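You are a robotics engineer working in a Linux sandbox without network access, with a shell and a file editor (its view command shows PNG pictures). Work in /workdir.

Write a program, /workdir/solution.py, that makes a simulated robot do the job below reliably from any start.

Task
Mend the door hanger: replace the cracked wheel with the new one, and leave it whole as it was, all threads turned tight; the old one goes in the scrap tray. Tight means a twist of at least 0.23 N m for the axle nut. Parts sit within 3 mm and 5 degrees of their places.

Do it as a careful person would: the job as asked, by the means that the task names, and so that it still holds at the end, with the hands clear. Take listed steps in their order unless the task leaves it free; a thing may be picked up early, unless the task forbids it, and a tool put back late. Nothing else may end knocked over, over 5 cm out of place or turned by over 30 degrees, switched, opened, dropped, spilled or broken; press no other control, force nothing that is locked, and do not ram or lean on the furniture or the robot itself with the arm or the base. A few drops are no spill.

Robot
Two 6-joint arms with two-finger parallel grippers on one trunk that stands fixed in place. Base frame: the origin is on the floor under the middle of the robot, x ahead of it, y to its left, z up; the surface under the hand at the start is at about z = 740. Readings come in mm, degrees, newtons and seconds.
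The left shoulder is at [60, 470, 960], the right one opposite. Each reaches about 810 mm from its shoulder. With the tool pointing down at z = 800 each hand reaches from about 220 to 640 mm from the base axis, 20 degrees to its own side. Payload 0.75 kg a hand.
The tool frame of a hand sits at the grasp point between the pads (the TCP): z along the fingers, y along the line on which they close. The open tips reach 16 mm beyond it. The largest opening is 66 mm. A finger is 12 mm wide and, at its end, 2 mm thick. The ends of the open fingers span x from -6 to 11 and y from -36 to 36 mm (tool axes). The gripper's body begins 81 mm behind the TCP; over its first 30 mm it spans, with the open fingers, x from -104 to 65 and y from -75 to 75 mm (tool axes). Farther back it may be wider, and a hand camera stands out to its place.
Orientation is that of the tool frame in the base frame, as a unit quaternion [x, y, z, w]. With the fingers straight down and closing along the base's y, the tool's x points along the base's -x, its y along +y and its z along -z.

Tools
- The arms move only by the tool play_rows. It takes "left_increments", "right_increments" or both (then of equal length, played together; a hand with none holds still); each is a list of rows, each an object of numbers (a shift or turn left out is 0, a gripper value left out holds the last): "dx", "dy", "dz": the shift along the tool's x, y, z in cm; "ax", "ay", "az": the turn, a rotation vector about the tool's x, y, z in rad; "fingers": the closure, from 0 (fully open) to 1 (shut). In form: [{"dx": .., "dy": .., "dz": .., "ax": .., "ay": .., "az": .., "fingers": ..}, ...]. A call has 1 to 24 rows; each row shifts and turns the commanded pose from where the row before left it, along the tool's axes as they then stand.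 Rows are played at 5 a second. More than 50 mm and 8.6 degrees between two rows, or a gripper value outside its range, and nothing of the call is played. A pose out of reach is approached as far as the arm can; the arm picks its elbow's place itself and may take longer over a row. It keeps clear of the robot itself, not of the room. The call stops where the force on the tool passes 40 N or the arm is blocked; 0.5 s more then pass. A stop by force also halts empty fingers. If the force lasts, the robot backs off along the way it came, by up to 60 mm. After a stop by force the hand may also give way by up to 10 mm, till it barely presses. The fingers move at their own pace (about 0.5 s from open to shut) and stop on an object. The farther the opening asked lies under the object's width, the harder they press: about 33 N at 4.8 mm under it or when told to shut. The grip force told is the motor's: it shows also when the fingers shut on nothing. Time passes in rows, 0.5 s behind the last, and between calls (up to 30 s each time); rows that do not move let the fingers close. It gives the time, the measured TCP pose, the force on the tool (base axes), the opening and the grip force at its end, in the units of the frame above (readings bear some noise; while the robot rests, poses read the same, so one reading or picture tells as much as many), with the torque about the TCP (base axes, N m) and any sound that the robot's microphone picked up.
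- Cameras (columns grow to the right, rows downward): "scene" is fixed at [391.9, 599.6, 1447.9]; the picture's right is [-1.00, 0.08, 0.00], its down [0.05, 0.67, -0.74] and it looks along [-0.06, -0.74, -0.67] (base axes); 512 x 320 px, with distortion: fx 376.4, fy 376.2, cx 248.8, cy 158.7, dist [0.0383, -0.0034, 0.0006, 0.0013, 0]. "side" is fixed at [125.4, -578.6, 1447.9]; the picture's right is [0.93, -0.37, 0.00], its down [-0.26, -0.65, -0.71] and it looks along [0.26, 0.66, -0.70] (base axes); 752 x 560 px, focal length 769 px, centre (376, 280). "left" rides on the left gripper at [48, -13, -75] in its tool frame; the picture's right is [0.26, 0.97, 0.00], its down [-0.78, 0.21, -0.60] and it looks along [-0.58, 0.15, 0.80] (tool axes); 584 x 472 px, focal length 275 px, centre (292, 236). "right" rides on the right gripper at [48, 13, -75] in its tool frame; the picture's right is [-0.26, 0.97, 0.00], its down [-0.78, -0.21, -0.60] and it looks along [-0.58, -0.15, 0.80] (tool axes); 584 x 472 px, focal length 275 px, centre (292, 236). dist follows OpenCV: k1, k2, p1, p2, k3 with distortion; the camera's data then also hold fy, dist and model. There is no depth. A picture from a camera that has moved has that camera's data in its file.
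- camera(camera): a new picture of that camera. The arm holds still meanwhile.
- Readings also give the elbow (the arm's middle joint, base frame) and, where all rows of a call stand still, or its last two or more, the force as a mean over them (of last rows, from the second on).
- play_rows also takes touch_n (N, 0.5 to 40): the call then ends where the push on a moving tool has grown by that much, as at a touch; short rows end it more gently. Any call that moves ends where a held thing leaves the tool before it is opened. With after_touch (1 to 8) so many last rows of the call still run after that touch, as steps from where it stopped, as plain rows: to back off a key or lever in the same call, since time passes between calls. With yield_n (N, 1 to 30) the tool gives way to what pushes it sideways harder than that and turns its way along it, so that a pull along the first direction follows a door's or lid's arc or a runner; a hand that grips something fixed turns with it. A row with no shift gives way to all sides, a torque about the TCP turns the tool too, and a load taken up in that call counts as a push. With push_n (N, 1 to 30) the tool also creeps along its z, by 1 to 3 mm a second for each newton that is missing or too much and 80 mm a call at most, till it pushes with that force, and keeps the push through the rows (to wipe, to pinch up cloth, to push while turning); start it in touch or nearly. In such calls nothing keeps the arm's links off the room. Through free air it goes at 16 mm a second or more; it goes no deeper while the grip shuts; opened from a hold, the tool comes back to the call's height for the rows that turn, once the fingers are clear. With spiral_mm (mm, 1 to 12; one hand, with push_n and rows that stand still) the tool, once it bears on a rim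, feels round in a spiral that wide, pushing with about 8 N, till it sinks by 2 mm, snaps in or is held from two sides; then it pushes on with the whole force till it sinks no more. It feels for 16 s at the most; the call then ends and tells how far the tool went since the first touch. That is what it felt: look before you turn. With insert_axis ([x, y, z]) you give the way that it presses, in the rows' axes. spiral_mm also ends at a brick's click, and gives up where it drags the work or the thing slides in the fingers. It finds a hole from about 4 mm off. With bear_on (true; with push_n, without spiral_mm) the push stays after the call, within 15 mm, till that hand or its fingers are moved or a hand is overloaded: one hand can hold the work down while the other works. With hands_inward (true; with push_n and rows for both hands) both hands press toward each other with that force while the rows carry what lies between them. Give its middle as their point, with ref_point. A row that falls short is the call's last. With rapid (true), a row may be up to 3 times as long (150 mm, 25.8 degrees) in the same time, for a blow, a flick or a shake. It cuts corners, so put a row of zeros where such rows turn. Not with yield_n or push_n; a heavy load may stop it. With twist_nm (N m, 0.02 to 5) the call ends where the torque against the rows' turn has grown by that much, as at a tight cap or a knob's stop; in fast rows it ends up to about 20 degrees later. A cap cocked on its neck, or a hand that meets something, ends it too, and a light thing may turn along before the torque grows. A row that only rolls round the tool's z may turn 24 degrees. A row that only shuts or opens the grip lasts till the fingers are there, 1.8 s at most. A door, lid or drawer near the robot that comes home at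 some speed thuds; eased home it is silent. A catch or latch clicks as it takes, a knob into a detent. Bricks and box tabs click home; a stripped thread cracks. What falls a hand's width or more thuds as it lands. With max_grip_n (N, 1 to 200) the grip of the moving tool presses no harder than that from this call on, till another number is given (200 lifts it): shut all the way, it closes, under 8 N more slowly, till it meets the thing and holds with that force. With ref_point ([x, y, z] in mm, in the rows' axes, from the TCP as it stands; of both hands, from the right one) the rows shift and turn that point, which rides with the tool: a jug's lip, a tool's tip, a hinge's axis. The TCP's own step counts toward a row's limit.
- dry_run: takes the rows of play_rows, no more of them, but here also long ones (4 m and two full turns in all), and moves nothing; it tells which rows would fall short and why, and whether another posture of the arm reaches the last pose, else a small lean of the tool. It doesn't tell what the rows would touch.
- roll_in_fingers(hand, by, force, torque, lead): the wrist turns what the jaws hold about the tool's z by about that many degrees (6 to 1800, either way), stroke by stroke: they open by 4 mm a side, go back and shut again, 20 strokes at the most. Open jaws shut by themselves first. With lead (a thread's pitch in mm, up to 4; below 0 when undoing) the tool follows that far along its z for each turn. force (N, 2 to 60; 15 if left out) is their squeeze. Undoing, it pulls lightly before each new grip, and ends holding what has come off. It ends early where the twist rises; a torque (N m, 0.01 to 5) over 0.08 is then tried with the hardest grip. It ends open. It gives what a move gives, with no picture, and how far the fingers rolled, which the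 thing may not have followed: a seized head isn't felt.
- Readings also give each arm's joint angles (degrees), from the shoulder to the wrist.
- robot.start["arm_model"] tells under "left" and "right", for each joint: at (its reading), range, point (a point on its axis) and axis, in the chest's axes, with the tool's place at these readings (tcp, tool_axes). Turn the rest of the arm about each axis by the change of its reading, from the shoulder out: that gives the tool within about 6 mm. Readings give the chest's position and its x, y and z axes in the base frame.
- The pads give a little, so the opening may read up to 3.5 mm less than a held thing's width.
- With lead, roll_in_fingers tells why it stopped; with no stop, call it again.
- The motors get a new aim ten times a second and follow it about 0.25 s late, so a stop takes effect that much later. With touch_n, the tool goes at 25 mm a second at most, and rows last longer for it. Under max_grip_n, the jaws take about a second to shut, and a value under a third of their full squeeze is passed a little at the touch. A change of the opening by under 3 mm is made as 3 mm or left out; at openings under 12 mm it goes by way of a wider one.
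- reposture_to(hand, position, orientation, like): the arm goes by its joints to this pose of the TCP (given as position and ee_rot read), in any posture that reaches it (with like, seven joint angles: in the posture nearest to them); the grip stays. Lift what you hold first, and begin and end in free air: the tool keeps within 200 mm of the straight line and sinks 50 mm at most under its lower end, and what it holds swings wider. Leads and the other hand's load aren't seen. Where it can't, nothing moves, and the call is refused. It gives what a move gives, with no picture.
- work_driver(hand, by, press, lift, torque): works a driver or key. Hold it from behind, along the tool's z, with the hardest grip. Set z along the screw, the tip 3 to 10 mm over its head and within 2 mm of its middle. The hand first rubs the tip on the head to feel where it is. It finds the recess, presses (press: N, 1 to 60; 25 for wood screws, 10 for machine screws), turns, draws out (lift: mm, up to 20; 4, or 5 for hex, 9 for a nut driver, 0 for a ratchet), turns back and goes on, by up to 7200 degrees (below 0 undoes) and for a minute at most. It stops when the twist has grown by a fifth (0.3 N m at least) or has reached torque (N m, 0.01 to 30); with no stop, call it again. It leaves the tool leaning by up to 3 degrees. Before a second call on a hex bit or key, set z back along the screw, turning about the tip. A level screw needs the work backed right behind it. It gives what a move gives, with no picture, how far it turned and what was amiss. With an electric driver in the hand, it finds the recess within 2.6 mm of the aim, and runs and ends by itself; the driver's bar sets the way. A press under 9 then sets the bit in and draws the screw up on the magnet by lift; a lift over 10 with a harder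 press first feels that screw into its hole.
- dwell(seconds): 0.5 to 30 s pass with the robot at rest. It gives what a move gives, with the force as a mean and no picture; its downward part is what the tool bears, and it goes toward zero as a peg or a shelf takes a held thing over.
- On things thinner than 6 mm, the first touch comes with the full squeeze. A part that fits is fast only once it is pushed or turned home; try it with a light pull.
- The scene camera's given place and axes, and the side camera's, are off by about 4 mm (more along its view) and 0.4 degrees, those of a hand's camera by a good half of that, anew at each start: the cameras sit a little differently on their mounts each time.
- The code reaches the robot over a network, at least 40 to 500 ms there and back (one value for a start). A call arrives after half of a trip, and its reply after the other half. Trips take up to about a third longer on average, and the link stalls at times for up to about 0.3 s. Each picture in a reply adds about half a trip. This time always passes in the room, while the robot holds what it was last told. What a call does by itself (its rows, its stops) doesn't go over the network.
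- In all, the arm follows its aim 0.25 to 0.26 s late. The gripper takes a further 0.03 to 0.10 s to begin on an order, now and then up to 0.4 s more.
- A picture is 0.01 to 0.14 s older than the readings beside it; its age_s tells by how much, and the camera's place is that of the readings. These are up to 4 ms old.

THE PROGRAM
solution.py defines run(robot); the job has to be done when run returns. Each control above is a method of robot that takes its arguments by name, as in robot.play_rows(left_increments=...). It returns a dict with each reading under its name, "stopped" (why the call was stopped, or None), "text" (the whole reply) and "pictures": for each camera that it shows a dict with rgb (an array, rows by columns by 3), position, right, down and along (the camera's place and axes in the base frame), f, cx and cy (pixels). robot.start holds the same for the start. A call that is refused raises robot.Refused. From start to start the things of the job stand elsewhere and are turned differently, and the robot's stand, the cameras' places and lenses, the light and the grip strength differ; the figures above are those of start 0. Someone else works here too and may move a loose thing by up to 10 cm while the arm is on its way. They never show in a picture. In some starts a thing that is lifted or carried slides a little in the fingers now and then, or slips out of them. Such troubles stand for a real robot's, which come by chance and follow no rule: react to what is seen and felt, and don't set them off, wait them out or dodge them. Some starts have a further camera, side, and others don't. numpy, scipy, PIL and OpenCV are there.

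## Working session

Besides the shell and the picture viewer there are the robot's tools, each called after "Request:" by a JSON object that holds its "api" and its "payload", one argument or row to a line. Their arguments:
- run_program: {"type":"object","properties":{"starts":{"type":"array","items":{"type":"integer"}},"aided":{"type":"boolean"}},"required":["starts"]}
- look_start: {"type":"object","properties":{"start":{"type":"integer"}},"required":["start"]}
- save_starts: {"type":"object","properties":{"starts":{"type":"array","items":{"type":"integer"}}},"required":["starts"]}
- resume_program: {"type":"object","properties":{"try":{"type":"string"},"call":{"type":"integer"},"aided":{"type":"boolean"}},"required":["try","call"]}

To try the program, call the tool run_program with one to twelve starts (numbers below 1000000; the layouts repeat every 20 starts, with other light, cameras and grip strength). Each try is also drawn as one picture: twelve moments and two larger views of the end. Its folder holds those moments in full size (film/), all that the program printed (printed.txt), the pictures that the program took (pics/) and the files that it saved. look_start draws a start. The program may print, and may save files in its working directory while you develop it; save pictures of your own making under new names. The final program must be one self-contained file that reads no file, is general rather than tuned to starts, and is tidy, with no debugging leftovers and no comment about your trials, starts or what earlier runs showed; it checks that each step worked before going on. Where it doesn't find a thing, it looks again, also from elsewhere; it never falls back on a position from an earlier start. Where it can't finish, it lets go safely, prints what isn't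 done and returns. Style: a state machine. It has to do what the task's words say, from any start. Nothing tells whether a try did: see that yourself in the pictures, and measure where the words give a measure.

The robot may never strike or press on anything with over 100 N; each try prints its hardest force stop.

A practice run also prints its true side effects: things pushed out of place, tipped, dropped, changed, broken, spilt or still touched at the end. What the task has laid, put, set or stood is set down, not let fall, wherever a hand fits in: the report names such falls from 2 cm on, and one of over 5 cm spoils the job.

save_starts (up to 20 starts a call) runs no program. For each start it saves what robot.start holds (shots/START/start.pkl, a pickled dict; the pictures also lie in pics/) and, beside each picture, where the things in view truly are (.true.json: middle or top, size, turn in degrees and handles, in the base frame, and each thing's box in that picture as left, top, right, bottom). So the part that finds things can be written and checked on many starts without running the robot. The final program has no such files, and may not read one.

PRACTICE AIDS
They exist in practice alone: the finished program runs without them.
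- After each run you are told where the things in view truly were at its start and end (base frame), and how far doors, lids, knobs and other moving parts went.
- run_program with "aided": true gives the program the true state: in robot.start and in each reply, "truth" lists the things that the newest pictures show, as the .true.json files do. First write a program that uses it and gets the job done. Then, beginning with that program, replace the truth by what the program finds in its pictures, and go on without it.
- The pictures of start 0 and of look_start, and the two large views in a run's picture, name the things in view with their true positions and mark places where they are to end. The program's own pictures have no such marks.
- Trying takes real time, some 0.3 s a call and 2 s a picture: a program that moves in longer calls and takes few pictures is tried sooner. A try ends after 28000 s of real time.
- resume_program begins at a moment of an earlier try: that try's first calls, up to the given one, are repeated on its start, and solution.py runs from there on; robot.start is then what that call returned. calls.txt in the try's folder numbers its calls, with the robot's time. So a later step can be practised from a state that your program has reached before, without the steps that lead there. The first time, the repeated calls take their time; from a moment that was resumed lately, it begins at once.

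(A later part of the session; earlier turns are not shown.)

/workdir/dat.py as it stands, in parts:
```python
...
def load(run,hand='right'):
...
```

```bash
cd /workdir && ls && wc -l src/*.py *.py && cat src/a_geo.py src/b_vis.py
```

```text
a1.py
a2.py
dat.py
dev.py
e1.py
e2.py
e3.py
e4.py
e5.py
e6.py
e7.py
e8.py
ecom.py
errs.pkl
exp_base.py
fing.py
fing2.py
fing3.py
fits.pkl
kin.py
mont.py
pics
reach.py
runs
shots
solution.py
src
start0
summ.py
t1.py
t2.py
t3.py
t4.py
t5.py
t6.py
v
   69 src/a_geo.py
  281 src/b_vis.py
   30 src/c_parts.py
  237 src/d_arm.py
   40 a1.py
   15 a2.py
   13 dat.py
   23 dev.py
   18 e1.py
   28 e2.py
   28 e3.py
   17 e4.py
   21 e5.py
   14 e6.py
   34 e7.py
   16 e8.py
   22 ecom.py
   52 exp_base.py
   26 fing.py
   41 fing2.py
   19 fing3.py
   31 kin.py
   12 mont.py
   13 reach.py
   97 solution.py
   11 summ.py
   36 t1.py
   36 t2.py
   19 t3.py
   18 t4.py
   12 t5.py
   10 t6.py
 1339 total
import cv2
import numpy as np
from scipy.spatial.transform import Rotation

# ---------------------------------------------------------------- geometry


def rot(v):
    return Rotation.from_rotvec(v).as_matrix()


def rotvec(R):
    return Rotation.from_matrix(R).as_rotvec()


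def rz(deg):
    return rot([0, 0, np.radians(deg)])


def pose(R=None, p=(0, 0, 0)):
    T = np.eye(4)
    if R is not None:
        T[:3, :3] = R
    T[:3, 3] = p
    return T


def shift(x=0.0, y=0.0, z=0.0):
    return pose(None, (x, y, z))


def inv(T):
    return pose(T[:3, :3].T, -T[:3, :3].T @ T[:3, 3])


def apply(T, P):
    return np.asarray(P, float) @ T[:3, :3].T + T[:3, 3]


def nudge(d):
    """The pose of a small motion: a shift in mm and a rotation vector."""
    return pose(rot(d[3:]), d[:3])


def motion(T):
    return np.r_[T[:3, 3], rotvec(T[:3, :3])]


def adjoint(T):
    """Carries a small motion from the frame T into the frame that T is given in."""
    R = T[:3, :3]
    return np.block([[R, np.cross(T[:3, 3], R.T).T], [np.zeros((3, 3)), R]])


def spread(mm, deg):
    """Covariance of a pose from its standard deviations."""
    return np.diag(np.r_[np.broadcast_to(mm, 3), np.radians(np.broadcast_to(deg, 3))] ** 2)


def unit(v):
    return v / (np.linalg.norm(v, axis=-1, keepdims=True) + 1e-12)


def yaw_of(T):
    return np.degrees(np.arctan2(-T[0, 1], T[1, 1]))


def wrap(deg, period=360.0):
    return (deg + period / 2) % period - period / 2


# ---------------------------------------------------------------- shapes

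# Rough colours of each material: an upper face, a side face.
PAINTS = {
    'table': ((130, 142, 122), (130, 142, 122)),
    'wood': ((175, 125, 72), (110, 76, 42)),
    'dark': ((58, 56, 58), (30, 29, 30)),
    'steel': ((165, 165, 165), (70, 68, 66)),
    'brass': ((165, 130, 55), (90, 68, 28)),
    'yellow': ((150, 125, 48), (92, 75, 28)),
    'white': ((225, 225, 220), (135, 135, 130)),
    'red': ((155, 50, 45), (95, 30, 26)),
}
PAINT_INDEX = {name: 2 * i for i, name in enumerate(PAINTS)}
TONE_AXES = np.array([[0.25, 2.0, 0.0], [0.3, -2.0, 1.2], [0.1, 0.0, -1.2]], np.float32)


def tone(rgb):
    """Log brightness and two log colour ratios; a colour cast only adds a constant to them."""
    return np.log(np.asarray(rgb, np.float32) + 14) @ TONE_AXES


TONES = tone(np.array(list(PAINTS.values())).reshape(-1, 3))


class Solid:
    """An upright cylinder (radius) or convex prism (corners, anticlockwise)."""

    def __init__(self, paint, z0, z1, radius=None, corners=None, at=(0, 0), rims='tbs'):
        self.paint, self.z0, self.z1, self.radius, self.rims = PAINT_INDEX[paint], z0, z1, radius, rims
        self.at = np.array(at, float)
        if radius is None:
            self.corners = np.array(corners, float) + self.at
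            along = unit(np.roll(self.corners, -1, 0) - self.corners)
            self.normals = np.c_[along[:, 1], -along[:, 0]]
            self.offsets = (self.normals * self.corners).sum(1)

    def hit(self, eye, rays):
        """Distance along each ray (inf for a miss) and the paint that it meets."""
        dz = np.where(np.abs(rays[:, 2]) < 1e-9, 1e-9, rays[:, 2])
        za, zb = (self.z0 - eye[2]) / dz, (self.z1 - eye[2]) / dz
        flat = rays[:, :2]
        if self.radius is None:
            rate = flat @ self.normals.T
            rate = np.where(np.abs(rate) < 1e-9, 1e-9, rate)
            t = (self.offsets - self.normals @ eye[:2]) / rate
            enter, leave = np.where(rate < 0, t, -np.inf).max(1), np.where(rate > 0, t, np.inf).min(1)
        else:
            o = eye[:2] - self.at
            a, b = (flat ** 2).sum(1) + 1e-12, flat @ o
            disc = b * b - a * (o @ o - self.radius ** 2)
            root = np.sqrt(np.maximum(disc, 0))
            enter, leave = np.where(disc > 0, (-b - root) / a, np.inf), (-b + root) / a
        cap = np.minimum(za, zb)
        t = np.maximum(enter, cap)
        met = (t <= np.minimum(leave, np.maximum(za, zb))) & (t > 0)
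        return np.where(met, t, np.inf), self.paint + (enter > cap)

    def edges(self, eye, step):
        """Points and directions along the top rim, bottom rim and sides, as seen from the eye."""
        if self.radius is None:
            ends = np.roll(self.corners, -1, 0)
            counts = np.maximum(2, np.linalg.norm(ends - self.corners, axis=1) // step).astype(int)
            rim = np.vstack([a + np.outer((np.arange(n) + 0.8) / (n + 0.6), b - a)
                             for a, b, n in zip(self.corners, ends, counts)])
            way = np.repeat(unit(ends - self.corners), counts, 0)
            posts = self.corners
        else:
            a = np.linspace(0, 2 * np.pi, max(10, int(2 * np.pi * self.radius / step)), endpoint=False)
            rim, way = self.at + self.radius * np.c_[np.cos(a), np.sin(a)], np.c_[-np.sin(a), np.cos(a)]
            o = eye[:2] - self.at
            half = np.arccos(min(1.0, self.radius / (np.hypot(*o) + 1e-9)))
            a = np.arctan2(o[1], o[0]) + np.array([half, -half])
            posts = self.at + self.radius * np.c_[np.cos(a), np.sin(a)]
        points, ways = [np.zeros((0, 3))], [np.zeros((0, 3))]
        for mark, z in (('t', self.z1), ('b', self.z0)):
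            if mark in self.rims:
                points.append(np.c_[rim, np.full(len(rim), z)])
                ways.append(np.c_[way, np.zeros(len(rim))])
        if 's' in self.rims:
            for z in np.arange(self.z0 + step, self.z1 - step / 2, 2 * step):
                points.append(np.c_[posts, np.full(len(posts), z)])
                ways.append(np.tile([0.0, 0.0, 1.0], (len(posts), 1)))
        return np.vstack(points), np.vstack(ways)


def box(x0, x1, y0, y1):
    return [(x0, y0), (x1, y0), (x1, y1), (x0, y1)]


# ---------------------------------------------------------------- seeing


def sample(image, px):
    """Bilinear lookup at pixel positions of any shape (..., 2)."""
    flat = px.reshape(-1, 2).astype(np.float32)
    rows = np.zeros((-(-len(flat) // 1024) * 1024 + 1024, 2), np.float32)
    rows[:len(flat)] = flat
    out = cv2.remap(image, rows.reshape(-1, 1024, 2), None, cv2.INTER_LINEAR, borderMode=cv2.BORDER_REPLICATE)
    return out.reshape((-1,) + image.shape[2:])[:len(flat)].reshape(px.shape[:-1] + image.shape[2:])


class Fit:
    """A shape's pose in the camera, the information that the picture gave on it, and how well it matched."""

    def __init__(self, T, info, share, count):
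        self.T, self.info, self.share, self.count = T, info, share, count


class Shot:
    """One picture of a hand camera. A scene is a list of (solids, their pose in the camera)."""

    def __init__(self, picture):
        self.rgb = np.asarray(picture['rgb'])
        self.f = picture['f']
        self.centre = np.array([picture['cx'], picture['cy']]) - 0.5
        self.smooth = cv2.GaussianBlur(self.rgb.astype(np.float32), (0, 0), 0.7)
        self.tones = tone(self.smooth)
        self.clear = np.zeros(self.rgb.shape[:2], np.float32)
        self.clear[3:-3, 3:-3] = 1

    def project(self, P):
        return self.centre + self.f * P[..., :2] / np.maximum(P[..., 2:], 1.0)

    def rays(self, px):
        return np.concatenate([(px - self.centre) / self.f, np.ones(px.shape[:-1] + (1,))], -1)

    def hide(self, P, margin):
        """Leaves the convex hull of these camera points out of all matching."""
        hull = cv2.convexHull(np.clip(self.project(P), -4000, 4000).round().astype(np.int32))
        cv2.fillConvexPoly(self.clear, hull, 0)
        cv2.polylines(self.clear, [hull], True, 0, 2 * margin)

    def cast(self, scene, px):
        rays = self.rays(px)
        depth, paint = np.full(len(px), np.inf), np.zeros(len(px), int)
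        for solids, T in scene:
            eye, local = inv(T)[:3, 3], rays @ T[:3, :3]
            for solid in solids:
                t, p = solid.hit(eye, local)
                paint, depth = np.where(t < depth, p, paint), np.minimum(t, depth)
        return depth, paint

    def outline(self, solids, T, others, gap=4.0):
        """The edges that should show: points, their normals in the picture, the change of tone across them."""
        eye = inv(T)[:3, 3]
        step = gap * max(np.linalg.norm(eye - [0, 0, solids[0].z1]), 60) / self.f
        points, ways = (np.vstack(x) for x in zip(*[s.edges(eye, step) for s in solids]))
        cam = apply(T, points)
        keep = (cam[:, 2] > 20) & (sample(self.clear, self.project(cam)) > 0.99)
        points, ways, cam = points[keep], ways[keep], cam[keep]
        px = self.project(cam)
        way = unit(self.project(apply(T, points + 0.05 * ways)) - px)
        normal = np.c_[way[:, 1], -way[:, 0]]
        probes = px + np.array([-2.0, -0.1, 0.1, 2.0])[:, None, None] * normal
        depth, paint = (x.reshape(4, -1) for x in self.cast([(solids, T)] + others, probes.reshape(-1, 2)))
        change = TONES[paint[2]] - TONES[paint[1]]
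        wide = TONES[paint[3]] - TONES[paint[0]]
        size = np.linalg.norm(change, axis=1)
        keep = ((depth[1:3].min(0) > cam[:, 2] - 1.5) & (size > 0.2)
                & (np.linalg.norm(wide - change, axis=1) < 0.6 * size))
        return points[keep], normal[keep], change[keep]

    def edge_offsets(self, px, normal, change, reach):
        """How far along its normal each expected edge really lies, and whether one was found."""
        steps = np.arange(-reach - 1.5, reach + 1.6, 0.5)
        line = px[:, None] + steps[None, :, None] * normal[:, None]
        level = np.einsum('nsc,nc->ns', sample(self.tones, line), change / (change ** 2).sum(1, keepdims=True))
        rise = level[:, 6:] - level[:, :-6]
        peak = np.ones_like(rise, bool)
        peak[:, 1:] &= rise[:, 1:] >= rise[:, :-1]
        peak[:, :-1] &= rise[:, :-1] >= rise[:, 1:]
        merit = np.where(peak, np.minimum(rise, 0.8) * np.exp(-0.7 * (steps[3:-3] / reach) ** 2), -1)
        best, rows = merit.argmax(1), np.arange(len(px))
        rough, found = steps[3:-3][best], rise[rows, best] > 0.18
        steps = np.arange(-2.5, 2.6, 0.25)
        colours = sample(self.smooth, px[:, None] + (rough[:, None] + steps)[..., None] * normal[:, None])
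        level = np.einsum('nsc,nc->ns', colours, unit(colours[:, -3] - colours[:, 2]))
        rise = level[:, 6:] - level[:, :-6]
        weight = np.maximum(rise - 0.75 * rise.max(1, keepdims=True), 0) + 1e-9
        return rough + weight @ steps[3:-3] / weight.sum(1), found

    def jacobian(self, T, points, normal):
        """Movement of edge points along their normals for a small motion of the shape."""
        cam = apply(T, points)
        pull = np.c_[normal, -(normal * cam[:, :2]).sum(1) / cam[:, 2]] * (self.f / cam[:, 2:]) @ T[:3, :3]
        return np.c_[pull, np.cross(points, pull)]

    def fit(self, solids, guess, cov, others=(), reaches=(6, 3, 2), begin=None):
        """Draws a shape onto its edges. The guess and its covariance (in the shape's frame) weigh in."""
        T, prior = guess if begin is None else begin, np.linalg.inv(cov)
        for reach in reaches:
            points, normal, change = self.outline(solids, T, list(others))
            if len(points) < 6:
                return Fit(guess, np.zeros((6, 6)), 0.0, 0)
            px = self.project(apply(T, points))
            offset, found = self.edge_offsets(px, normal, change, reach)
            goal = px + offset[:, None] * normal
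            for scale in np.geomspace(0.7 * reach, max(0.5, 0.15 * reach), 5):
                miss = ((goal - self.project(apply(T, points))) * normal).sum(1)
                weight = found / (1 + (miss / scale) ** 2) ** 2 / (0.25 + 0.01 * len(points))
                J = self.jacobian(T, points, normal)
                info = J.T @ (J * weight[:, None])
                T = T @ nudge(np.linalg.solve(info + prior, J.T @ (weight * miss) - prior @ motion(inv(guess) @ T)))
        good = found & (np.abs(miss) < 1.0)
        self.dbg = (goal, good, points, normal, miss, found)
        return Fit(T, info, good.mean(), int(good.sum()))

    def merits(self, outline, poses, gap):
        """How much of an outline's contrast is there at each of many poses near the one it was made for."""
        points, normal, change = outline
        px = self.project(np.einsum('kij,nj->kni', poses[:, :3, :3], points) + poses[:, None, :3, 3])
        seen = sample(self.tones, px + gap * normal) - sample(self.tones, px - gap * normal)
        size = np.linalg.norm(change, axis=1)
        along = (seen * change).sum(2) / size
        across = np.sqrt(np.maximum((seen ** 2).sum(2) - along ** 2, 0))
        clear = sample(self.clear, px)
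        return (np.clip((along - 0.5 * across) / size, -0.2, 0.7) * clear + 0.2 * (1 - clear)).mean(1) / 0.7

    def search(self, solids, guess, cov, others=(), tries=1500):
        """A fit from a poor guess: poses are drawn from its covariance, in ever closer rounds."""
        random, root, T = np.random.default_rng(0), np.linalg.cholesky(cov), guess
        for width, gap in ((1.2, 4.0), (0.5, 2.5), (0.2, 1.5)):
            outline = self.outline(solids, T, list(others), gap=4.0)
            if len(outline[0]) < 6:
                break
            outline = tuple(x[::1 + len(x) // 160] for x in outline)
            draws = width * random.standard_normal((tries, 6)) @ root.T
            draws[0] = 0
            poses = np.tile(np.eye(4), (tries, 1, 1))
            poses[:, :3, :3], poses[:, :3, 3] = rot(draws[:, 3:]), draws[:, :3]
            poses = T @ poses
            T = poses[self.merits(outline, poses, gap).argmax()]
        return self.fit(solids, guess, cov, others, (8, 5, 3, 2), T)


# ---------------------------------------------------------------- the fingers in their own camera

# One finger in the tool's frame, y counted from half the opening: three edges that show, and two hulls.
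FINGER_EDGES = (((8.4, 0.0, 16.0), (-1.26, 0.0, 15.9), 6, -1),
                ((-1.26, 0.0, 15.9), (-21.58, 5.65, -40.0), 24, -1),
                ((8.4, 2.13, 16.1), (16.19, 18.46, -22.0), 20, 1))
FINGER_HULLS = (np.array([(8.4, 0, 16), (-1.3, 0, 16), (8.4, 2.1, 16), (16.2, 18.5, -22), (16.2, 3.8, -22),
                          (-33, 8.5, -70), (-33, 40, -70), (10, 40, -70), (10, 8.5, -70)]),
                np.array([(x, y, z) for x, z in ((12, -16), (21, -29), (22, -45), (18, -65), (0, -65))
                          for y in (4, 36)]))


def hide_fingers(shot, mount, width, margin):
    for side in (1, -1):
        for hull in FINGER_HULLS:
            shot.hide(apply(inv(mount), (hull + [0, width / 2, 0]) * [1, side, 1]), margin)


def fit_mount(views, nominal):
    """The camera's true place on the hand, from (shot, opening) pairs; and the share of edges matched."""
    guess = T = inv(nominal)
    prior = np.linalg.inv(adjoint(nominal) @ spread((1.6, 1.6, 3.0), 0.22) @ adjoint(nominal).T)
    change = TONES[PAINT_INDEX['table']] - TONES[PAINT_INDEX['dark'] + 1]
    for reach in (26, 16, 8, 4, 2):
        matches = []
        for shot, width in views:
            for side in (1, -1):
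                for a, b, count, sense in FINGER_EDGES:
                    a, b = ((np.array(end) + [0, width / 2, 0]) * [1, side, 1] for end in (a, b))
                    points = a + np.outer(np.linspace(0.6 / count + 0.04, 0.8, count), b - a)
                    px = shot.project(apply(T, points))
                    way = unit(px[-1] - px[0]) * sense * side
                    normal = np.tile([way[1], -way[0]], (count, 1))
                    offset, found = shot.edge_offsets(px, normal, np.tile(change, (count, 1)), reach)
                    matches.append((points, normal, px + offset[:, None] * normal, found))
        points, normal, goal, found = (np.concatenate(x) for x in zip(*matches))
        for scale in np.geomspace(reach, 0.25 * reach, 5):
            miss = ((goal - shot.project(apply(T, points))) * normal).sum(1)
            weight = found / (1 + (miss / scale) ** 2) ** 2 / 0.25
            J = shot.jacobian(T, points, normal)
            T = T @ nudge(np.linalg.solve(J.T @ (J * weight[:, None]) + prior,
                                          J.T @ (weight * miss) - prior @ motion(inv(guess) @ T)))
    return inv(T), (found & (np.abs(miss) < 1)).mean()
```

```bash
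cd /workdir && cat src/c_parts.py src/d_arm.py dev.py ecom.py e8.py
```

```text
# ---------------------------------------------------------------- the parts
# The world frame is the hanger's: its origin lies on the bench under the axle, y runs along the strap.
# A loose part's frame lies in the middle of its underside.

AXLE, POST = (0.0, 0.0), (0.0, -64.0)
STUD_TOP = 91.0
BENCH = [Solid('table', -20, 0, corners=box(-3000, 3000, -3000, 3000), rims='')]
FRAME = ([Solid('wood', 0, 29.0, corners=box(-39.65, 39.65, -94.7, 199.6)),
          Solid('dark', 29.0, 34.4, corners=box(-19.9, 19.9, -85, 190))]
         + [Solid('steel', 34, 46, 3.9, at=(0, y), rims='t') for y in (75, 165)]
         + [Solid('steel', 29, 30.1, 3.95, at=(x, y), rims='t') for x in (-30, 30) for y in (-80, 185)]
         + [Solid('brass', 35, 43, 13, rims='t'),
            Solid('steel', 35, 73, 6, at=AXLE, rims=''), Solid('steel', 35, 74, 8, at=POST, rims='')]
         + [Solid('steel', 73, STUD_TOP, 4.3, at=at, rims='t') for at in (AXLE, POST)])
HEXAGON = [10.0 * np.array([np.cos(a), np.sin(a)]) for a in np.radians(np.arange(0, 360, 60))]
NUT = [Solid('steel', 0, 8, corners=HEXAGON), Solid('dark', 7, 8.02, 5.4, rims='t')]
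PLATE = [Solid('dark', 0.4, 7.95, corners=box(-17.6, 17.6, -49.7, 49.7))]
OLD = [Solid('yellow', 0.8, 21.2, 28, rims='t')]


def placed(solids, T):
    """The solids of an upright part, moved to its pose."""
    out = []
    for s in solids:
        corners = None if s.radius else (s.corners - s.at) @ T[:2, :2].T
        out.append(Solid(list(PAINTS)[s.paint // 2], s.z0 + T[2, 3], s.z1 + T[2, 3], s.radius, corners,
                         T[:2, :2] @ s.at + T[:2, 3], s.rims))
    return out


# ---------------------------------------------------------------- an arm

DOWN = np.diag([-1.0, 1.0, -1.0])
OPENING = 66.0
TIP = 16.0
RIGHT_MOUNT = pose(rot(np.radians([-25.66, -33.39, 100.79])), [47.7, 12.67, -75.0])
MOUNTS = {'right': RIGHT_MOUNT, 'left': np.diag([1.0, -1, 1, 1]) @ RIGHT_MOUNT @ np.diag([-1.0, 1, 1, 1])}
GIVE = np.radians([0.48, 0.5, 0.27, 1.3, 0.85, 3.3])  # how far each joint trails its aim, per N m
FRICTION = np.array([[-0.22, -2.8, -1.55, -0.08, -0.28, -0.05], [0.22, 1.55, 1.3, 0.08, 0.28, 0.05]])
STILL = np.radians([0.03, 0.08, 0.08, 0.04, 0.04, 0.15])  # smaller joint steps are not worth a full push


class Chain:
    """Kinematics of the six joints, in the base frame."""

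    def __init__(self, start, hand):
        model, chest = start['arm_model'][hand], np.array(start['chest position'])
        self.used = [i for i, axis in enumerate(model['axis']) if np.linalg.norm(axis) > 0.5]
        self.zero = np.radians(model['at'])[self.used]
        self.limits = np.radians(model['range'])[self.used]
        self.points = np.array(model['point'])[self.used] + chest
        self.axes = unit(np.array(model['axis'])[self.used])
        self.tool = pose(rot(rotvec(np.array(model['tool_axes']).T)), model['tcp'] + chest)
        self.shoulder = self.points[1]
        self.hand_length = np.linalg.norm(self.tool[:3, 3] - self.points[4])
        self.span = np.linalg.norm(np.diff(self.points[[1, 2, 4]], axis=0), axis=1).sum()

    def forward(self, q):
        """The tool's pose and its Jacobian."""
        T, axes, points = np.eye(4), [], []
        for axis, point, R in zip(self.axes, self.points, rot(self.axes * (q - self.zero)[:, None])):
            axes.append(T[:3, :3] @ axis)
            points.append(apply(T, point))
            T = T @ pose(R, point - R @ point)
        T = T @ self.tool
        return T, np.vstack([np.cross(axes, T[:3, 3] - np.array(points)).T, np.transpose(axes)])

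    def inverse(self, goal, q):
        for _ in range(40):
            T, J = self.forward(q)
            step = np.linalg.lstsq(J, np.r_[goal[:3, 3] - T[:3, 3], rotvec(goal[:3, :3] @ T[:3, :3].T)], None)[0]
            size = np.abs(step).max()
            q = q + step * min(1.0, 0.15 / (size + 1e-12))
            if size < 1e-5:
                break
        return q


class Arm:
    """Moves one soft arm by its readings, and learns from its camera where the readings truly put it."""

    def __init__(self, robot, hand, state):
        self.robot, self.hand, self.state = robot, hand, state
        self.chain = Chain(robot.start, hand)
        self.mount = MOUNTS[hand]
        self.friction = FRICTION.copy()
        self.load = 0.0
        self.aim = None
        # Six joint offsets, then the world's place and turn in the base frame.
        self.belief = np.r_[np.zeros(6), 0, 0, 740, 0]
        self.doubt = np.r_[np.radians([1.0, 0.5, 0.5, 3, 3, 6]), 30, 30, 8, np.radians(10)]
        self.errors = self.belief.copy()
        self.cov = np.diag(self.doubt ** 2)
        self.sightings = []

    # ---- readings

    def reading(self, name):
        return np.array(self.state[f'{self.hand}_{name}'], float)

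    @property
    def width(self):
        return float(self.reading('grip_width'))

    @property
    def joints(self):
        """The joint readings, made finer by the pose reading."""
        q = np.radians(self.reading('joint angles')[self.chain.used])
        T, J = self.chain.forward(q)
        turn = Rotation.from_quat(self.reading('ee_rot')).as_matrix()
        miss = np.r_[self.reading('position') - T[:3, 3], rotvec(turn @ T[:3, :3].T)]
        weight = np.repeat([0.15, 0.001], 3) ** -2.0
        return q + np.linalg.solve(J.T @ (J * weight[:, None]) + np.eye(6) / 0.0005 ** 2, J.T @ (weight * miss))

    def torques(self, q, force=None, torque=None):
        """What the motors give beyond the arm's weight: friction, and the load on the tool."""
        T, J = self.chain.forward(q)
        wrist = J[:3] + np.cross(J[3:].T, -self.chain.hand_length * T[:3, 2]).T
        if force is None:
            force, torque = self.reading('wrist_force'), self.reading('wrist_torque')
        return -np.r_[wrist[:, :3].T @ force / 1000, J[3:, 3:].T @ torque]

    def sag(self, q):
        T = self.chain.forward(q)[0]
        out = np.linalg.norm((T[:3, 3] - self.chain.hand_length * T[:3, 2] - self.chain.shoulder)[:2])
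        return np.radians([0, 1.0 - 0.0026 * out, 0, 0, 0, 0])

    # ---- where the arm truly is

    @property
    def world(self):
        """The world's pose in the base frame."""
        return pose(rot([0, 0, self.errors[9]]), self.errors[6:9])

    def place(self, q):
        return inv(self.world) @ self.chain.forward(q + self.errors[:6])[0]

    @property
    def at(self):
        return self.place(self.joints)

    def solve(self, goal, q):
        return self.chain.inverse(self.world @ goal, q + self.errors[:6]) - self.errors[:6]

    def expect(self, q):
        """The world's pose in the camera, and how it moves with the errors."""
        T, J = self.chain.forward(q + self.errors[:6])
        back = inv(self.world)
        slope = np.zeros((6, 10))
        slope[:, :6] = -adjoint(back @ shift(*T[:3, 3])) @ J
        slope[:3, 6:9], slope[5, 9] = back[:3, :3], 1
        return inv(back @ T @ self.mount), slope

    def learn(self, q, fit):
        self.sightings.append((q, fit))
        for _ in range(3 if len(self.sightings) < 5 else 1):
            info, pull = np.diag(self.doubt ** -2.0), (self.belief - self.errors) / self.doubt ** 2
            for joints, seen in self.sightings:
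                T, slope = self.expect(joints)
                miss = motion(inv(T) @ seen.T)
                weighed = slope.T @ seen.info / (1 + (len(self.sightings) > 4) * (miss @ seen.info @ miss) / 40)
                info, pull = info + weighed @ slope, pull + weighed @ miss
            self.cov = np.linalg.inv(info)
            self.errors = self.errors + self.cov @ pull

    def slack(self, goal):
        """By how many millimetres the arm is longer than this pose needs."""
        T = self.world @ goal
        return self.chain.span - np.linalg.norm(T[:3, 3] - self.chain.hand_length * T[:3, 2] - self.chain.shoulder)

    # ---- moving

    def call(self, name, **arguments):
        reply = getattr(self.robot, name)(**arguments)
        self.state.update(reply)
        return reply

    def play(self, rows, **options):
        for first in range(0, len(rows), 24):
            reply = self.call('play_rows', **{f'{self.hand}_increments': rows[first:first + 24]}, **options)
            if reply['stopped']:
                self.aim = None
                break
        return reply

    def band(self, q):
        """The motor torques at which each joint begins to slide, backward and forward."""
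        return self.friction + self.torques(q, np.array([0, 0, -self.load]), np.zeros(3))

    def strain(self, q):
        """The motor torques. Beyond the friction they count only as far as the aim bears them out."""
        felt, band = self.torques(q), self.band(q)
        free = np.clip(felt, *(band + 0.15 * self.friction))
        asked = (self.aim - q - self.sag(q)) / GIVE if self.aim is not None else free
        return np.median([felt, free, asked], axis=0)

    def drive(self, path, width=None, rest=2, ease=(), **options):
        """Takes the joints through a path, aiming each far enough ahead to overcome its friction."""
        q = self.joints
        torque = self.strain(q)
        aim, rows = self.chain.forward(q + self.sag(q) + GIVE * torque)[0], []
        for goal in path:
            band, way = self.band(goal), np.clip((goal - q) / STILL, -1, 1)
            torque = np.clip(torque, *(band - 0.3 * self.friction))
            torque = torque + np.abs(way) * (np.where(way > 0, band[1], band[0]) - torque)
            torque[list(ease)] = band.mean(0)[list(ease)]
            self.aim = goal + self.sag(goal) + GIVE * torque
            target, q = self.chain.forward(self.aim)[0], goal
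            step = motion(inv(aim) @ target)
            count = int(max(np.linalg.norm(step[:3]) / 48, np.degrees(np.linalg.norm(step[3:])) / 8.4)) + 1
            for left in range(count, 0, -1):
                step = motion(inv(aim) @ target) / left
                aim = aim @ nudge(step)
                rows.append(dict(zip(('dx', 'dy', 'dz', 'ax', 'ay', 'az'), map(float, step / [10, 10, 10, 1, 1, 1]))))
        if width is not None:
            rows[0]['fingers'] = float(np.clip(1 - width / OPENING, 0, 1))
        return self.play(rows + [{'dz': 0.0}] * rest, **options)

    def roll(self, deg, pace=23.0, **options):
        """Turns the last joint alone; anticlockwise as seen from behind the hand counts positive."""
        count = int(abs(deg) / pace) + 1
        if self.aim is not None:
            self.aim[5] -= np.radians(deg)
        return self.play([{'az': float(-np.radians(deg) / count)}] * count + [{'dz': 0.0}], **options)

    def go(self, *goals, pace=30.0, **options):
        """Straight lines through the poses."""
        q, path = self.joints, []
        here = self.place(q)
        for goal in goals:
            move, turn = goal[:3, 3] - here[:3, 3], rotvec(goal[:3, :3] @ here[:3, :3].T)
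            count = int(max(np.linalg.norm(move) / pace, np.degrees(np.linalg.norm(turn)) / 7)) + 1
            for share in np.arange(1, count + 1) / count:
                q = self.solve(pose(rot(share * turn) @ here[:3, :3], here[:3, 3] + share * move), q)
                path.append(q)
            here = goal
        return self.drive(path, **options)

    def miss(self, goal):
        T = self.at
        return np.r_[goal[:3, 3] - T[:3, 3], np.degrees(rotvec(goal[:3, :3] @ T[:3, :3].T))]

    def settle(self, goal, across=0.4, height=1.0, tilt=1.0, turn=0.5, tries=8):
        """Corrects until the tool is there; the last sideways steps are left to the wrist."""
        for _ in range(tries):
            miss, q = self.miss(goal), self.joints
            dbg('  settle', miss, np.degrees(self.solve(goal, q) - q), self.torques(q))
            if abs(miss[2]) > height or np.hypot(*miss[3:5]) > tilt or np.hypot(*miss[:2]) > 2.5 + across:
                self.drive([self.solve(goal, q)])
            elif np.hypot(*miss[:2]) > across or abs(miss[5]) > turn:
                J = np.kron(np.eye(2), self.world[:3, :3].T) @ self.chain.forward(q + self.errors[:6])[1]
                step = np.linalg.solve(J[[0, 1, 5], 3:], np.r_[miss[:2], np.radians(miss[5])])
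                self.drive([q + np.r_[0, 0, 0, step]])
            else:
                return True
        return False

    def grip(self, width, **options):
        self.play([{'fingers': float(np.clip(1 - width / OPENING, 0, 1))}, {'dz': 0.0}], **options)
        return self.width

    def shoot(self, margin=4):
        shot = Shot(self.robot.camera(camera=self.hand)['pictures'][self.hand])
        hide_fingers(shot, self.mount, self.width, margin)
        return shot


# ---- DEV
import pickle, time
np.set_printoptions(precision=2,suppress=True,linewidth=220)
LOG=[];DBG=[]
def dbg(*a):
    DBG.append('[%d] '%(len(LOG)-1)+' '.join(str(round(float(x),2)) if isinstance(x,(float,np.floating)) else str(x) for x in a))
def say(*a): dbg(*a);print(DBG[-1])
class Rec:
    def __init__(s,robot): s.r=robot; s.start=robot.start; s.Refused=robot.Refused; s.last=robot.start; LOG.append(('start',{},robot.start))
    def __getattr__(s,n):
        def f(**k):
            r=getattr(s.r,n)(**k); LOG.append((n,k,{a:b for a,b in r.items() if a!='pictures'}))
            if r.get('stopped'): dbg('STOPPED',r['stopped'])
            s.last=r
            return r
        return f
def run(robot):
    robot=Rec(robot)
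    try: main(robot)
    finally:
        pickle.dump(LOG,open('log.pkl','wb'));open('dbg.txt','w').write('\n'.join(DBG)+'\n')
def tool(x,y,z,yaw=0,lean=(0,0)): return pose(rot(np.radians([*lean,0]))@rz(yaw)@DOWN,(x,y,z))
def extra(r): return [l for l in r['text'].split('\n') if not l.startswith(('left_','right_','chest','time_s','right joints','left joints','truth'))]
def truth(robot,name): return [(t['centre'],t['yaw'],t['tilt']) for t in robot.last.get('truth',[]) if t['name']==name]
def setup(robot):
    st=dict(robot.start);a=Arm(robot,'right',st);l=Arm(robot,'left',st)
    A=[t for t in robot.start['truth'] if t['name']=='cracked wheel'][0]['centre']
    a.belief[6:8]=a.errors[6:8]=A[:2]
    l.go(tool(300,380,310))
    a.mount,s=fit_mount([(Shot(robot.start['pictures']['right']),a.width)],a.mount);say('mount',s,a.mount[:3,3])
    return a,l
FULL=FRAME+placed(PLATE,shift(0,-32,74))+placed(OLD,shift(0,0,43))+placed(NUT,shift(0,0,82))+placed(NUT,shift(0,-64,82))
def sight(a,M,wide=False):
    sh=a.shoot();q=a.joints;T,S=a.expect(q);cov=S@a.cov@S.T+spread(1,.3)
    if not a.sightings: Ad=adjoint(a.at@shift(0,0,-50));cov=Ad@spread(5,[2,2,5])@Ad.T
    f=sh.search(M,T,cov) if wide else sh.fit(M,T,cov)
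    m=motion(inv(T)@f.T);p0=a.at
    if f.share>.7: a.learn(q,f)
    dbg('sight',f.share,f.count,m@f.info@m,(inv(f.T)@inv(a.mount)-p0)[:3,3],(a.at-p0)[:3,3],np.degrees(a.errors[:6]),a.errors[6:9],np.degrees(a.errors[9]))
    return sh
def calib(a):
    for T in (tool(-90,-70,190,0,(0,-5)),tool(-30,-110,150,70),tool(-40,-20,140,-40,(8,-8)),tool(-20,-50,135,20,(0,6))):
        a.go(T);sight(a,FULL,True)
def main(robot):
    a,l=setup(robot);calib(a)
    pickle.dump((a.errors,a.mount,a.cov),open('cal.pkl','wb'))
    a.go(tool(0,-64,112,-60),width=32);a.settle(tool(0,-64,110,-60),1,2)
    for i in range(14):
        G=tool(0,-64,100.5+.75*i,-60);ok=a.settle(G,across=1,height=1.2,turn=2);m=a.miss(G)
        w=a.grip(0);a.roll(180);p=a.at
        t0=truth(robot,'axle nut')[1:]
        if i>=6:
            a.go(shift(0,0,5)@p)
        say(i,ok,m[:3],w,a.width,p[:3,3],t0,'pull',(a.at-p)[:3,3],a.reading('wrist_force'),truth(robot,'axle nut')[1:],truth(robot,'hanger strap'),extra(robot.last))
        if i>=6:
            a.shoot()
            if truth(robot,'axle nut')[1][0][2]>837: break
            a.go(p)
        a.grip(32);a.roll(-180)
```

View /workdir/start0/pics/000_side.png

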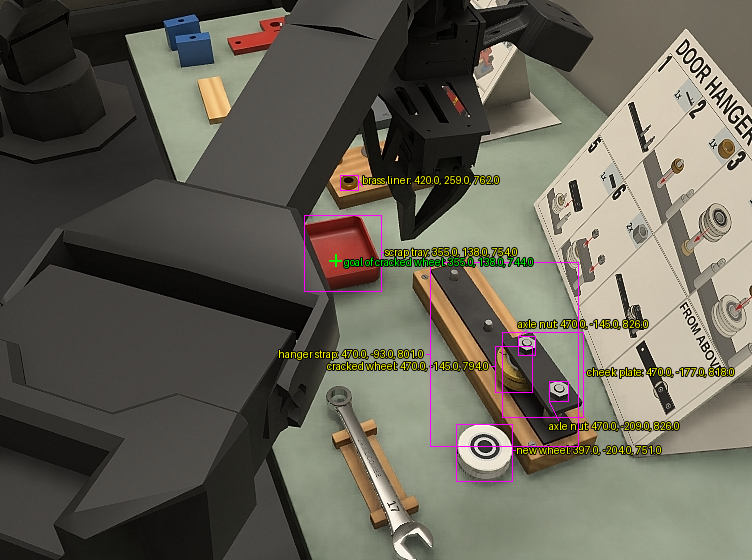

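```bash
cd /workdir && ls runs && cat e6.py e7.py && python3 -c "
import json
for t in json.load(open([__import__('glob').glob('shots/0/**/*side*.true.json',recursive=True)][0][0])): print(t)
"; cat runs/012_start0/printed.txt | tail -30
```

```text
002_start0
003_start0
004_start1
005_start1
006_start1
007_start1
008_start0
008_start3
008_start6
009_start0
010_start0
011_start6
012_start0
013_start6
def main(robot):
    a=Arm(robot,'right')
    def mid():
        t=tau(a)+[0,.6,0,0,0,0];qc=a.K.ik(a.cmd,a.q)-np.radians(t*[0,.5,.28,1.2,.85,0]);a.play([a.K.fk(qc)]*4)
    for R in (592,565):
        az=np.radians(25);T=pose(DOWN,[60+R*np.cos(az),-470+R*np.sin(az),843]);a.line(T);a.play([T]*3);mid();T=a.cmd;p0=a.T;Rw=rz(-25)
        def show(k): print(R,k,Rw@(a.T-p0)[:3,3],np.degrees(a.q[1:3]),tau(a)[1:3],robot.last['time_s'])
        for i in range(8):
            s=(-1)**i;a.play([a.cmd@pose(rz(-s*20*k)) for k in (1,2,3,4,5,6,6)]);show('rows')
        for i in range(8):
            G=T@pose(rz(-120*((i+1)%2)));r=robot.reposture_to(hand='right',position=G[:3,3].tolist(),orientation=Ro.from_matrix(G[:3,:3]).as_quat().tolist());show('repo')
        print([l for l in r['text'].split('\n') if not l.startswith(('left_','right_','chest'))])
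        a.cmd=T
        for i in range(2): a.play([T]*3);show('zero')
def tool(x,y,z,yaw=0,lean=(0,0)): return pose(rot(np.radians([*lean,0]))@rz(yaw)@DOWN,(x,y,z))
def extra(r): return [l for l in r['text'].split('\n') if not l.startswith(('left_','right_','chest','time_s','right joints','left joints','truth'))]
def truth(robot,name): return [(t['centre'],t['yaw'],t['tilt']) for t in robot.last.get('truth',[]) if t['name']==name]
def setup(robot):
    st=dict(robot.start);a=Arm(robot,'right',st);l=Arm(robot,'left',st)
    A=[t for t in robot.start['truth'] if t['name']=='cracked wheel'][0]['centre']
    a.belief[6:8]=a.errors[6:8]=A[:2]
    l.go(tool(300,380,310))
    a.mount,s=fit_mount([(Shot(robot.start['pictures']['right']),a.width)],a.mount);say('mount',s,a.mount[:3,3])
    return a,l
FULL=FRAME+placed(PLATE,shift(0,-32,74))+placed(OLD,shift(0,0,43))+placed(NUT,shift(0,0,82))+placed(NUT,shift(0,-64,82))
def sight(a,M,wide=False):
    sh=a.shoot();q=a.joints;T,S=a.expect(q);cov=S@a.cov@S.T+spread(1,.3)
    if not a.sightings: Ad=adjoint(a.at@shift(0,0,-50));cov=Ad@spread(5,[2,2,5])@Ad.T
    f=sh.search(M,T,cov) if wide else sh.fit(M,T,cov)
    m=motion(inv(T)@f.T);p0=a.at
    if f.share>.7: a.learn(q,f)
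    dbg('sight',f.share,f.count,m@f.info@m,(inv(f.T)@inv(a.mount)-p0)[:3,3],(a.at-p0)[:3,3],np.degrees(a.errors[:6]),a.errors[6:9],np.degrees(a.errors[9]))
    return sh
def calib(a):
    for T in (tool(-90,-70,190,0,(0,-5)),tool(-30,-110,150,70),tool(-40,-20,140,-40,(8,-8)),tool(-20,-50,135,20,(0,6))):
        a.go(T);sight(a,FULL,True)
def main(robot):
    a,l=setup(robot);calib(a)
    a.go(tool(0,-64,115),width=34);a.settle(tool(0,-64,115));sight(a,FULL)
    G=tool(0,-64,99.5);a.go(G,pace=5);say(a.settle(G,height=.6),a.miss(G));sight(a,FULL)
    say('grip',a.grip(0),a.miss(G),a.reading('gripper_force'));sight(a,FULL)
    pickle.dump((a.errors,a.mount,a.cov,a.sightings and 0),open('cal.pkl','wb'))
    for i in range(4):
        r=a.play([{'az':-np.radians(5)}]*3+[{'dz':0}]);say('roll',a.miss(G),a.width,a.reading('wrist_torque'),extra(r))
    sight(a,FULL);say(truth(robot,'axle nut'))
    for i in range(3):
        r=a.call('roll_in_fingers',hand='right',by=-720,lead=-1.5,force=20);say(a.miss(G),a.width,extra(r),r['time_s'])
        sight(a,FULL);say(truth(robot,'axle nut'))
time_s
things
[1] mount 0.99 [ 51.63  12.27 -78.72]
[17] 0 True [-0.9  -0.1  -0.57] 16.1 16.1 [  0.33 -63.92 101.77] [([470.0, -209.0, 827.0], 90.0, 0)] pull [0. 0. 0.] [13.8  9.6  0.7] [([470.0, -209.0, 827.0], 90.0, 0)] [([470.0, -92.0, 801.0], -90.0, 0)] []
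[22] 1 True [ 0.2  -0.38 -0.82] 16.1 16.1 [  0.65 -64.47 102.79] [([470.0, -209.0, 828.0], -91.0, 0)] pull [0. 0. 0.] [ 3.5  2.2 -0.5] [([470.0, -209.0, 828.0], -91.0, 0)] [([470.0, -93.0, 801.0], -90.0, 0)] []
[26] 2 True [-0.42 -0.41 -1.17] 16.1 16.1 [  1.18 -64.2  103.91] [([471.0, -209.0, 828.0], 90.0, 0)] pull [0. 0. 0.] [-1.4 -0.3  0.2] [([471.0, -209.0, 828.0], 90.0, 0)] [([470.0, -92.0, 801.0], -90.0, 0)] []
[36] 3 True [ 0.53 -0.24 -0.73] 16.1 16.1 [  0.28 -64.86 104.65] [([470.0, -209.0, 829.0], -91.0, 0)] pull [0. 0. 0.] [-2.1 -2.3 -1.1] [([470.0, -209.0, 829.0], -91.0, 0)] [([470.0, -93.0, 801.0], -90.0, 0)] []
[45] 4 True [0.78 0.24 0.08] 16.1 16.1 [  0.57 -64.84 105.07] [([470.0, -209.0, 830.0], 89.0, 0)] pull [0. 0. 0.] [ 2.3  0.7 -1.9] [([470.0, -209.0, 830.0], 89.0, 0)] [([470.0, -93.0, 801.0], -90.0, 0)] []
[50] 5 True [-0.21 -0.06  0.3 ] 16.1 16.1 [  0.32 -64.38 104.46] [([470.0, -209.0, 831.0], -91.0, 0)] pull [0. 0. 0.] [ 4.6  2.  10.2] [([470.0, -209.0, 831.0], -91.0, 0)] [([470.0, -93.0, 801.0], -90.0, 0)] []
[56] 6 True [ 0.21  0.76 -0.26] 16.1 16.1 [ -0.14 -64.07 106.4 ] [([470.0, -209.0, 831.0], 89.0, 0)] pull [-0.12  0.71  2.25] [  0.6   1.6 -15.6] [([470.0, -209.0, 834.0], 89.0, 0)] [([470.0, -93.0, 802.0], -90.0, 1)] []
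[65] 7 True [ 0.31  0.11 -0.44] 16.1 16.1 [  0.96 -64.83 106.64] [([470.0, -209.0, 832.0], -91.0, 0)] pull [-1.66 -0.11  0.88] [ -0.7   0.4 -13.5] [([468.0, -209.0, 833.0], -90.0, 0)] [([469.0, -93.0, 801.0], -90.0, 0)] []
[73] 8 True [-0.66  0.55 -0.49] 16.1 16.1 [  0.08 -64.17 107.35] [([470.0, -209.0, 833.0], 89.0, 0)] pull [-1.8   0.63  2.96] [ -2.3  -0.3 -13.8] [([468.0, -209.0, 836.0], 89.0, 1)] [([469.0, -93.0, 802.0], -91.0, 1)] []
[83] 9 True [ 0.64 -0.05 -0.33] 16.1 16.1 [  0.29 -64.97 108.57] [([469.0, -209.0, 834.0], -91.0, 0)] pull [0.16 0.98 3.64] [ -1.6  -3.6 -12.6] [([470.0, -208.0, 837.0], -91.0, 1)] [([470.0, -92.0, 803.0], -90.0, 1)] []
[91] 10 True [-0.66  0.61  0.46] 16.1 16.1 [ -0.73 -63.49 108.21] [([469.0, -209.0, 834.0], 90.0, 0)] pull [-1.06  0.05  1.07] [ -0.4   1.8 -14. ] [([468.0, -209.0, 835.0], 90.0, 0)] [([469.0, -93.0, 801.0], -91.0, 0)] []
[99] 11 True [-0.58  0.7   0.02] 16.1 16.1 [ -0.83 -64.36 110.02] [([469.0, -210.0, 836.0], -90.0, 1)] pull [ 1.83  0.56 12.73] [ 7.1  3.5 -4.4] [([471.0, -209.0, 848.0], -90.0, 2)] [([470.0, -93.0, 801.0], -90.0, 0)] []
```

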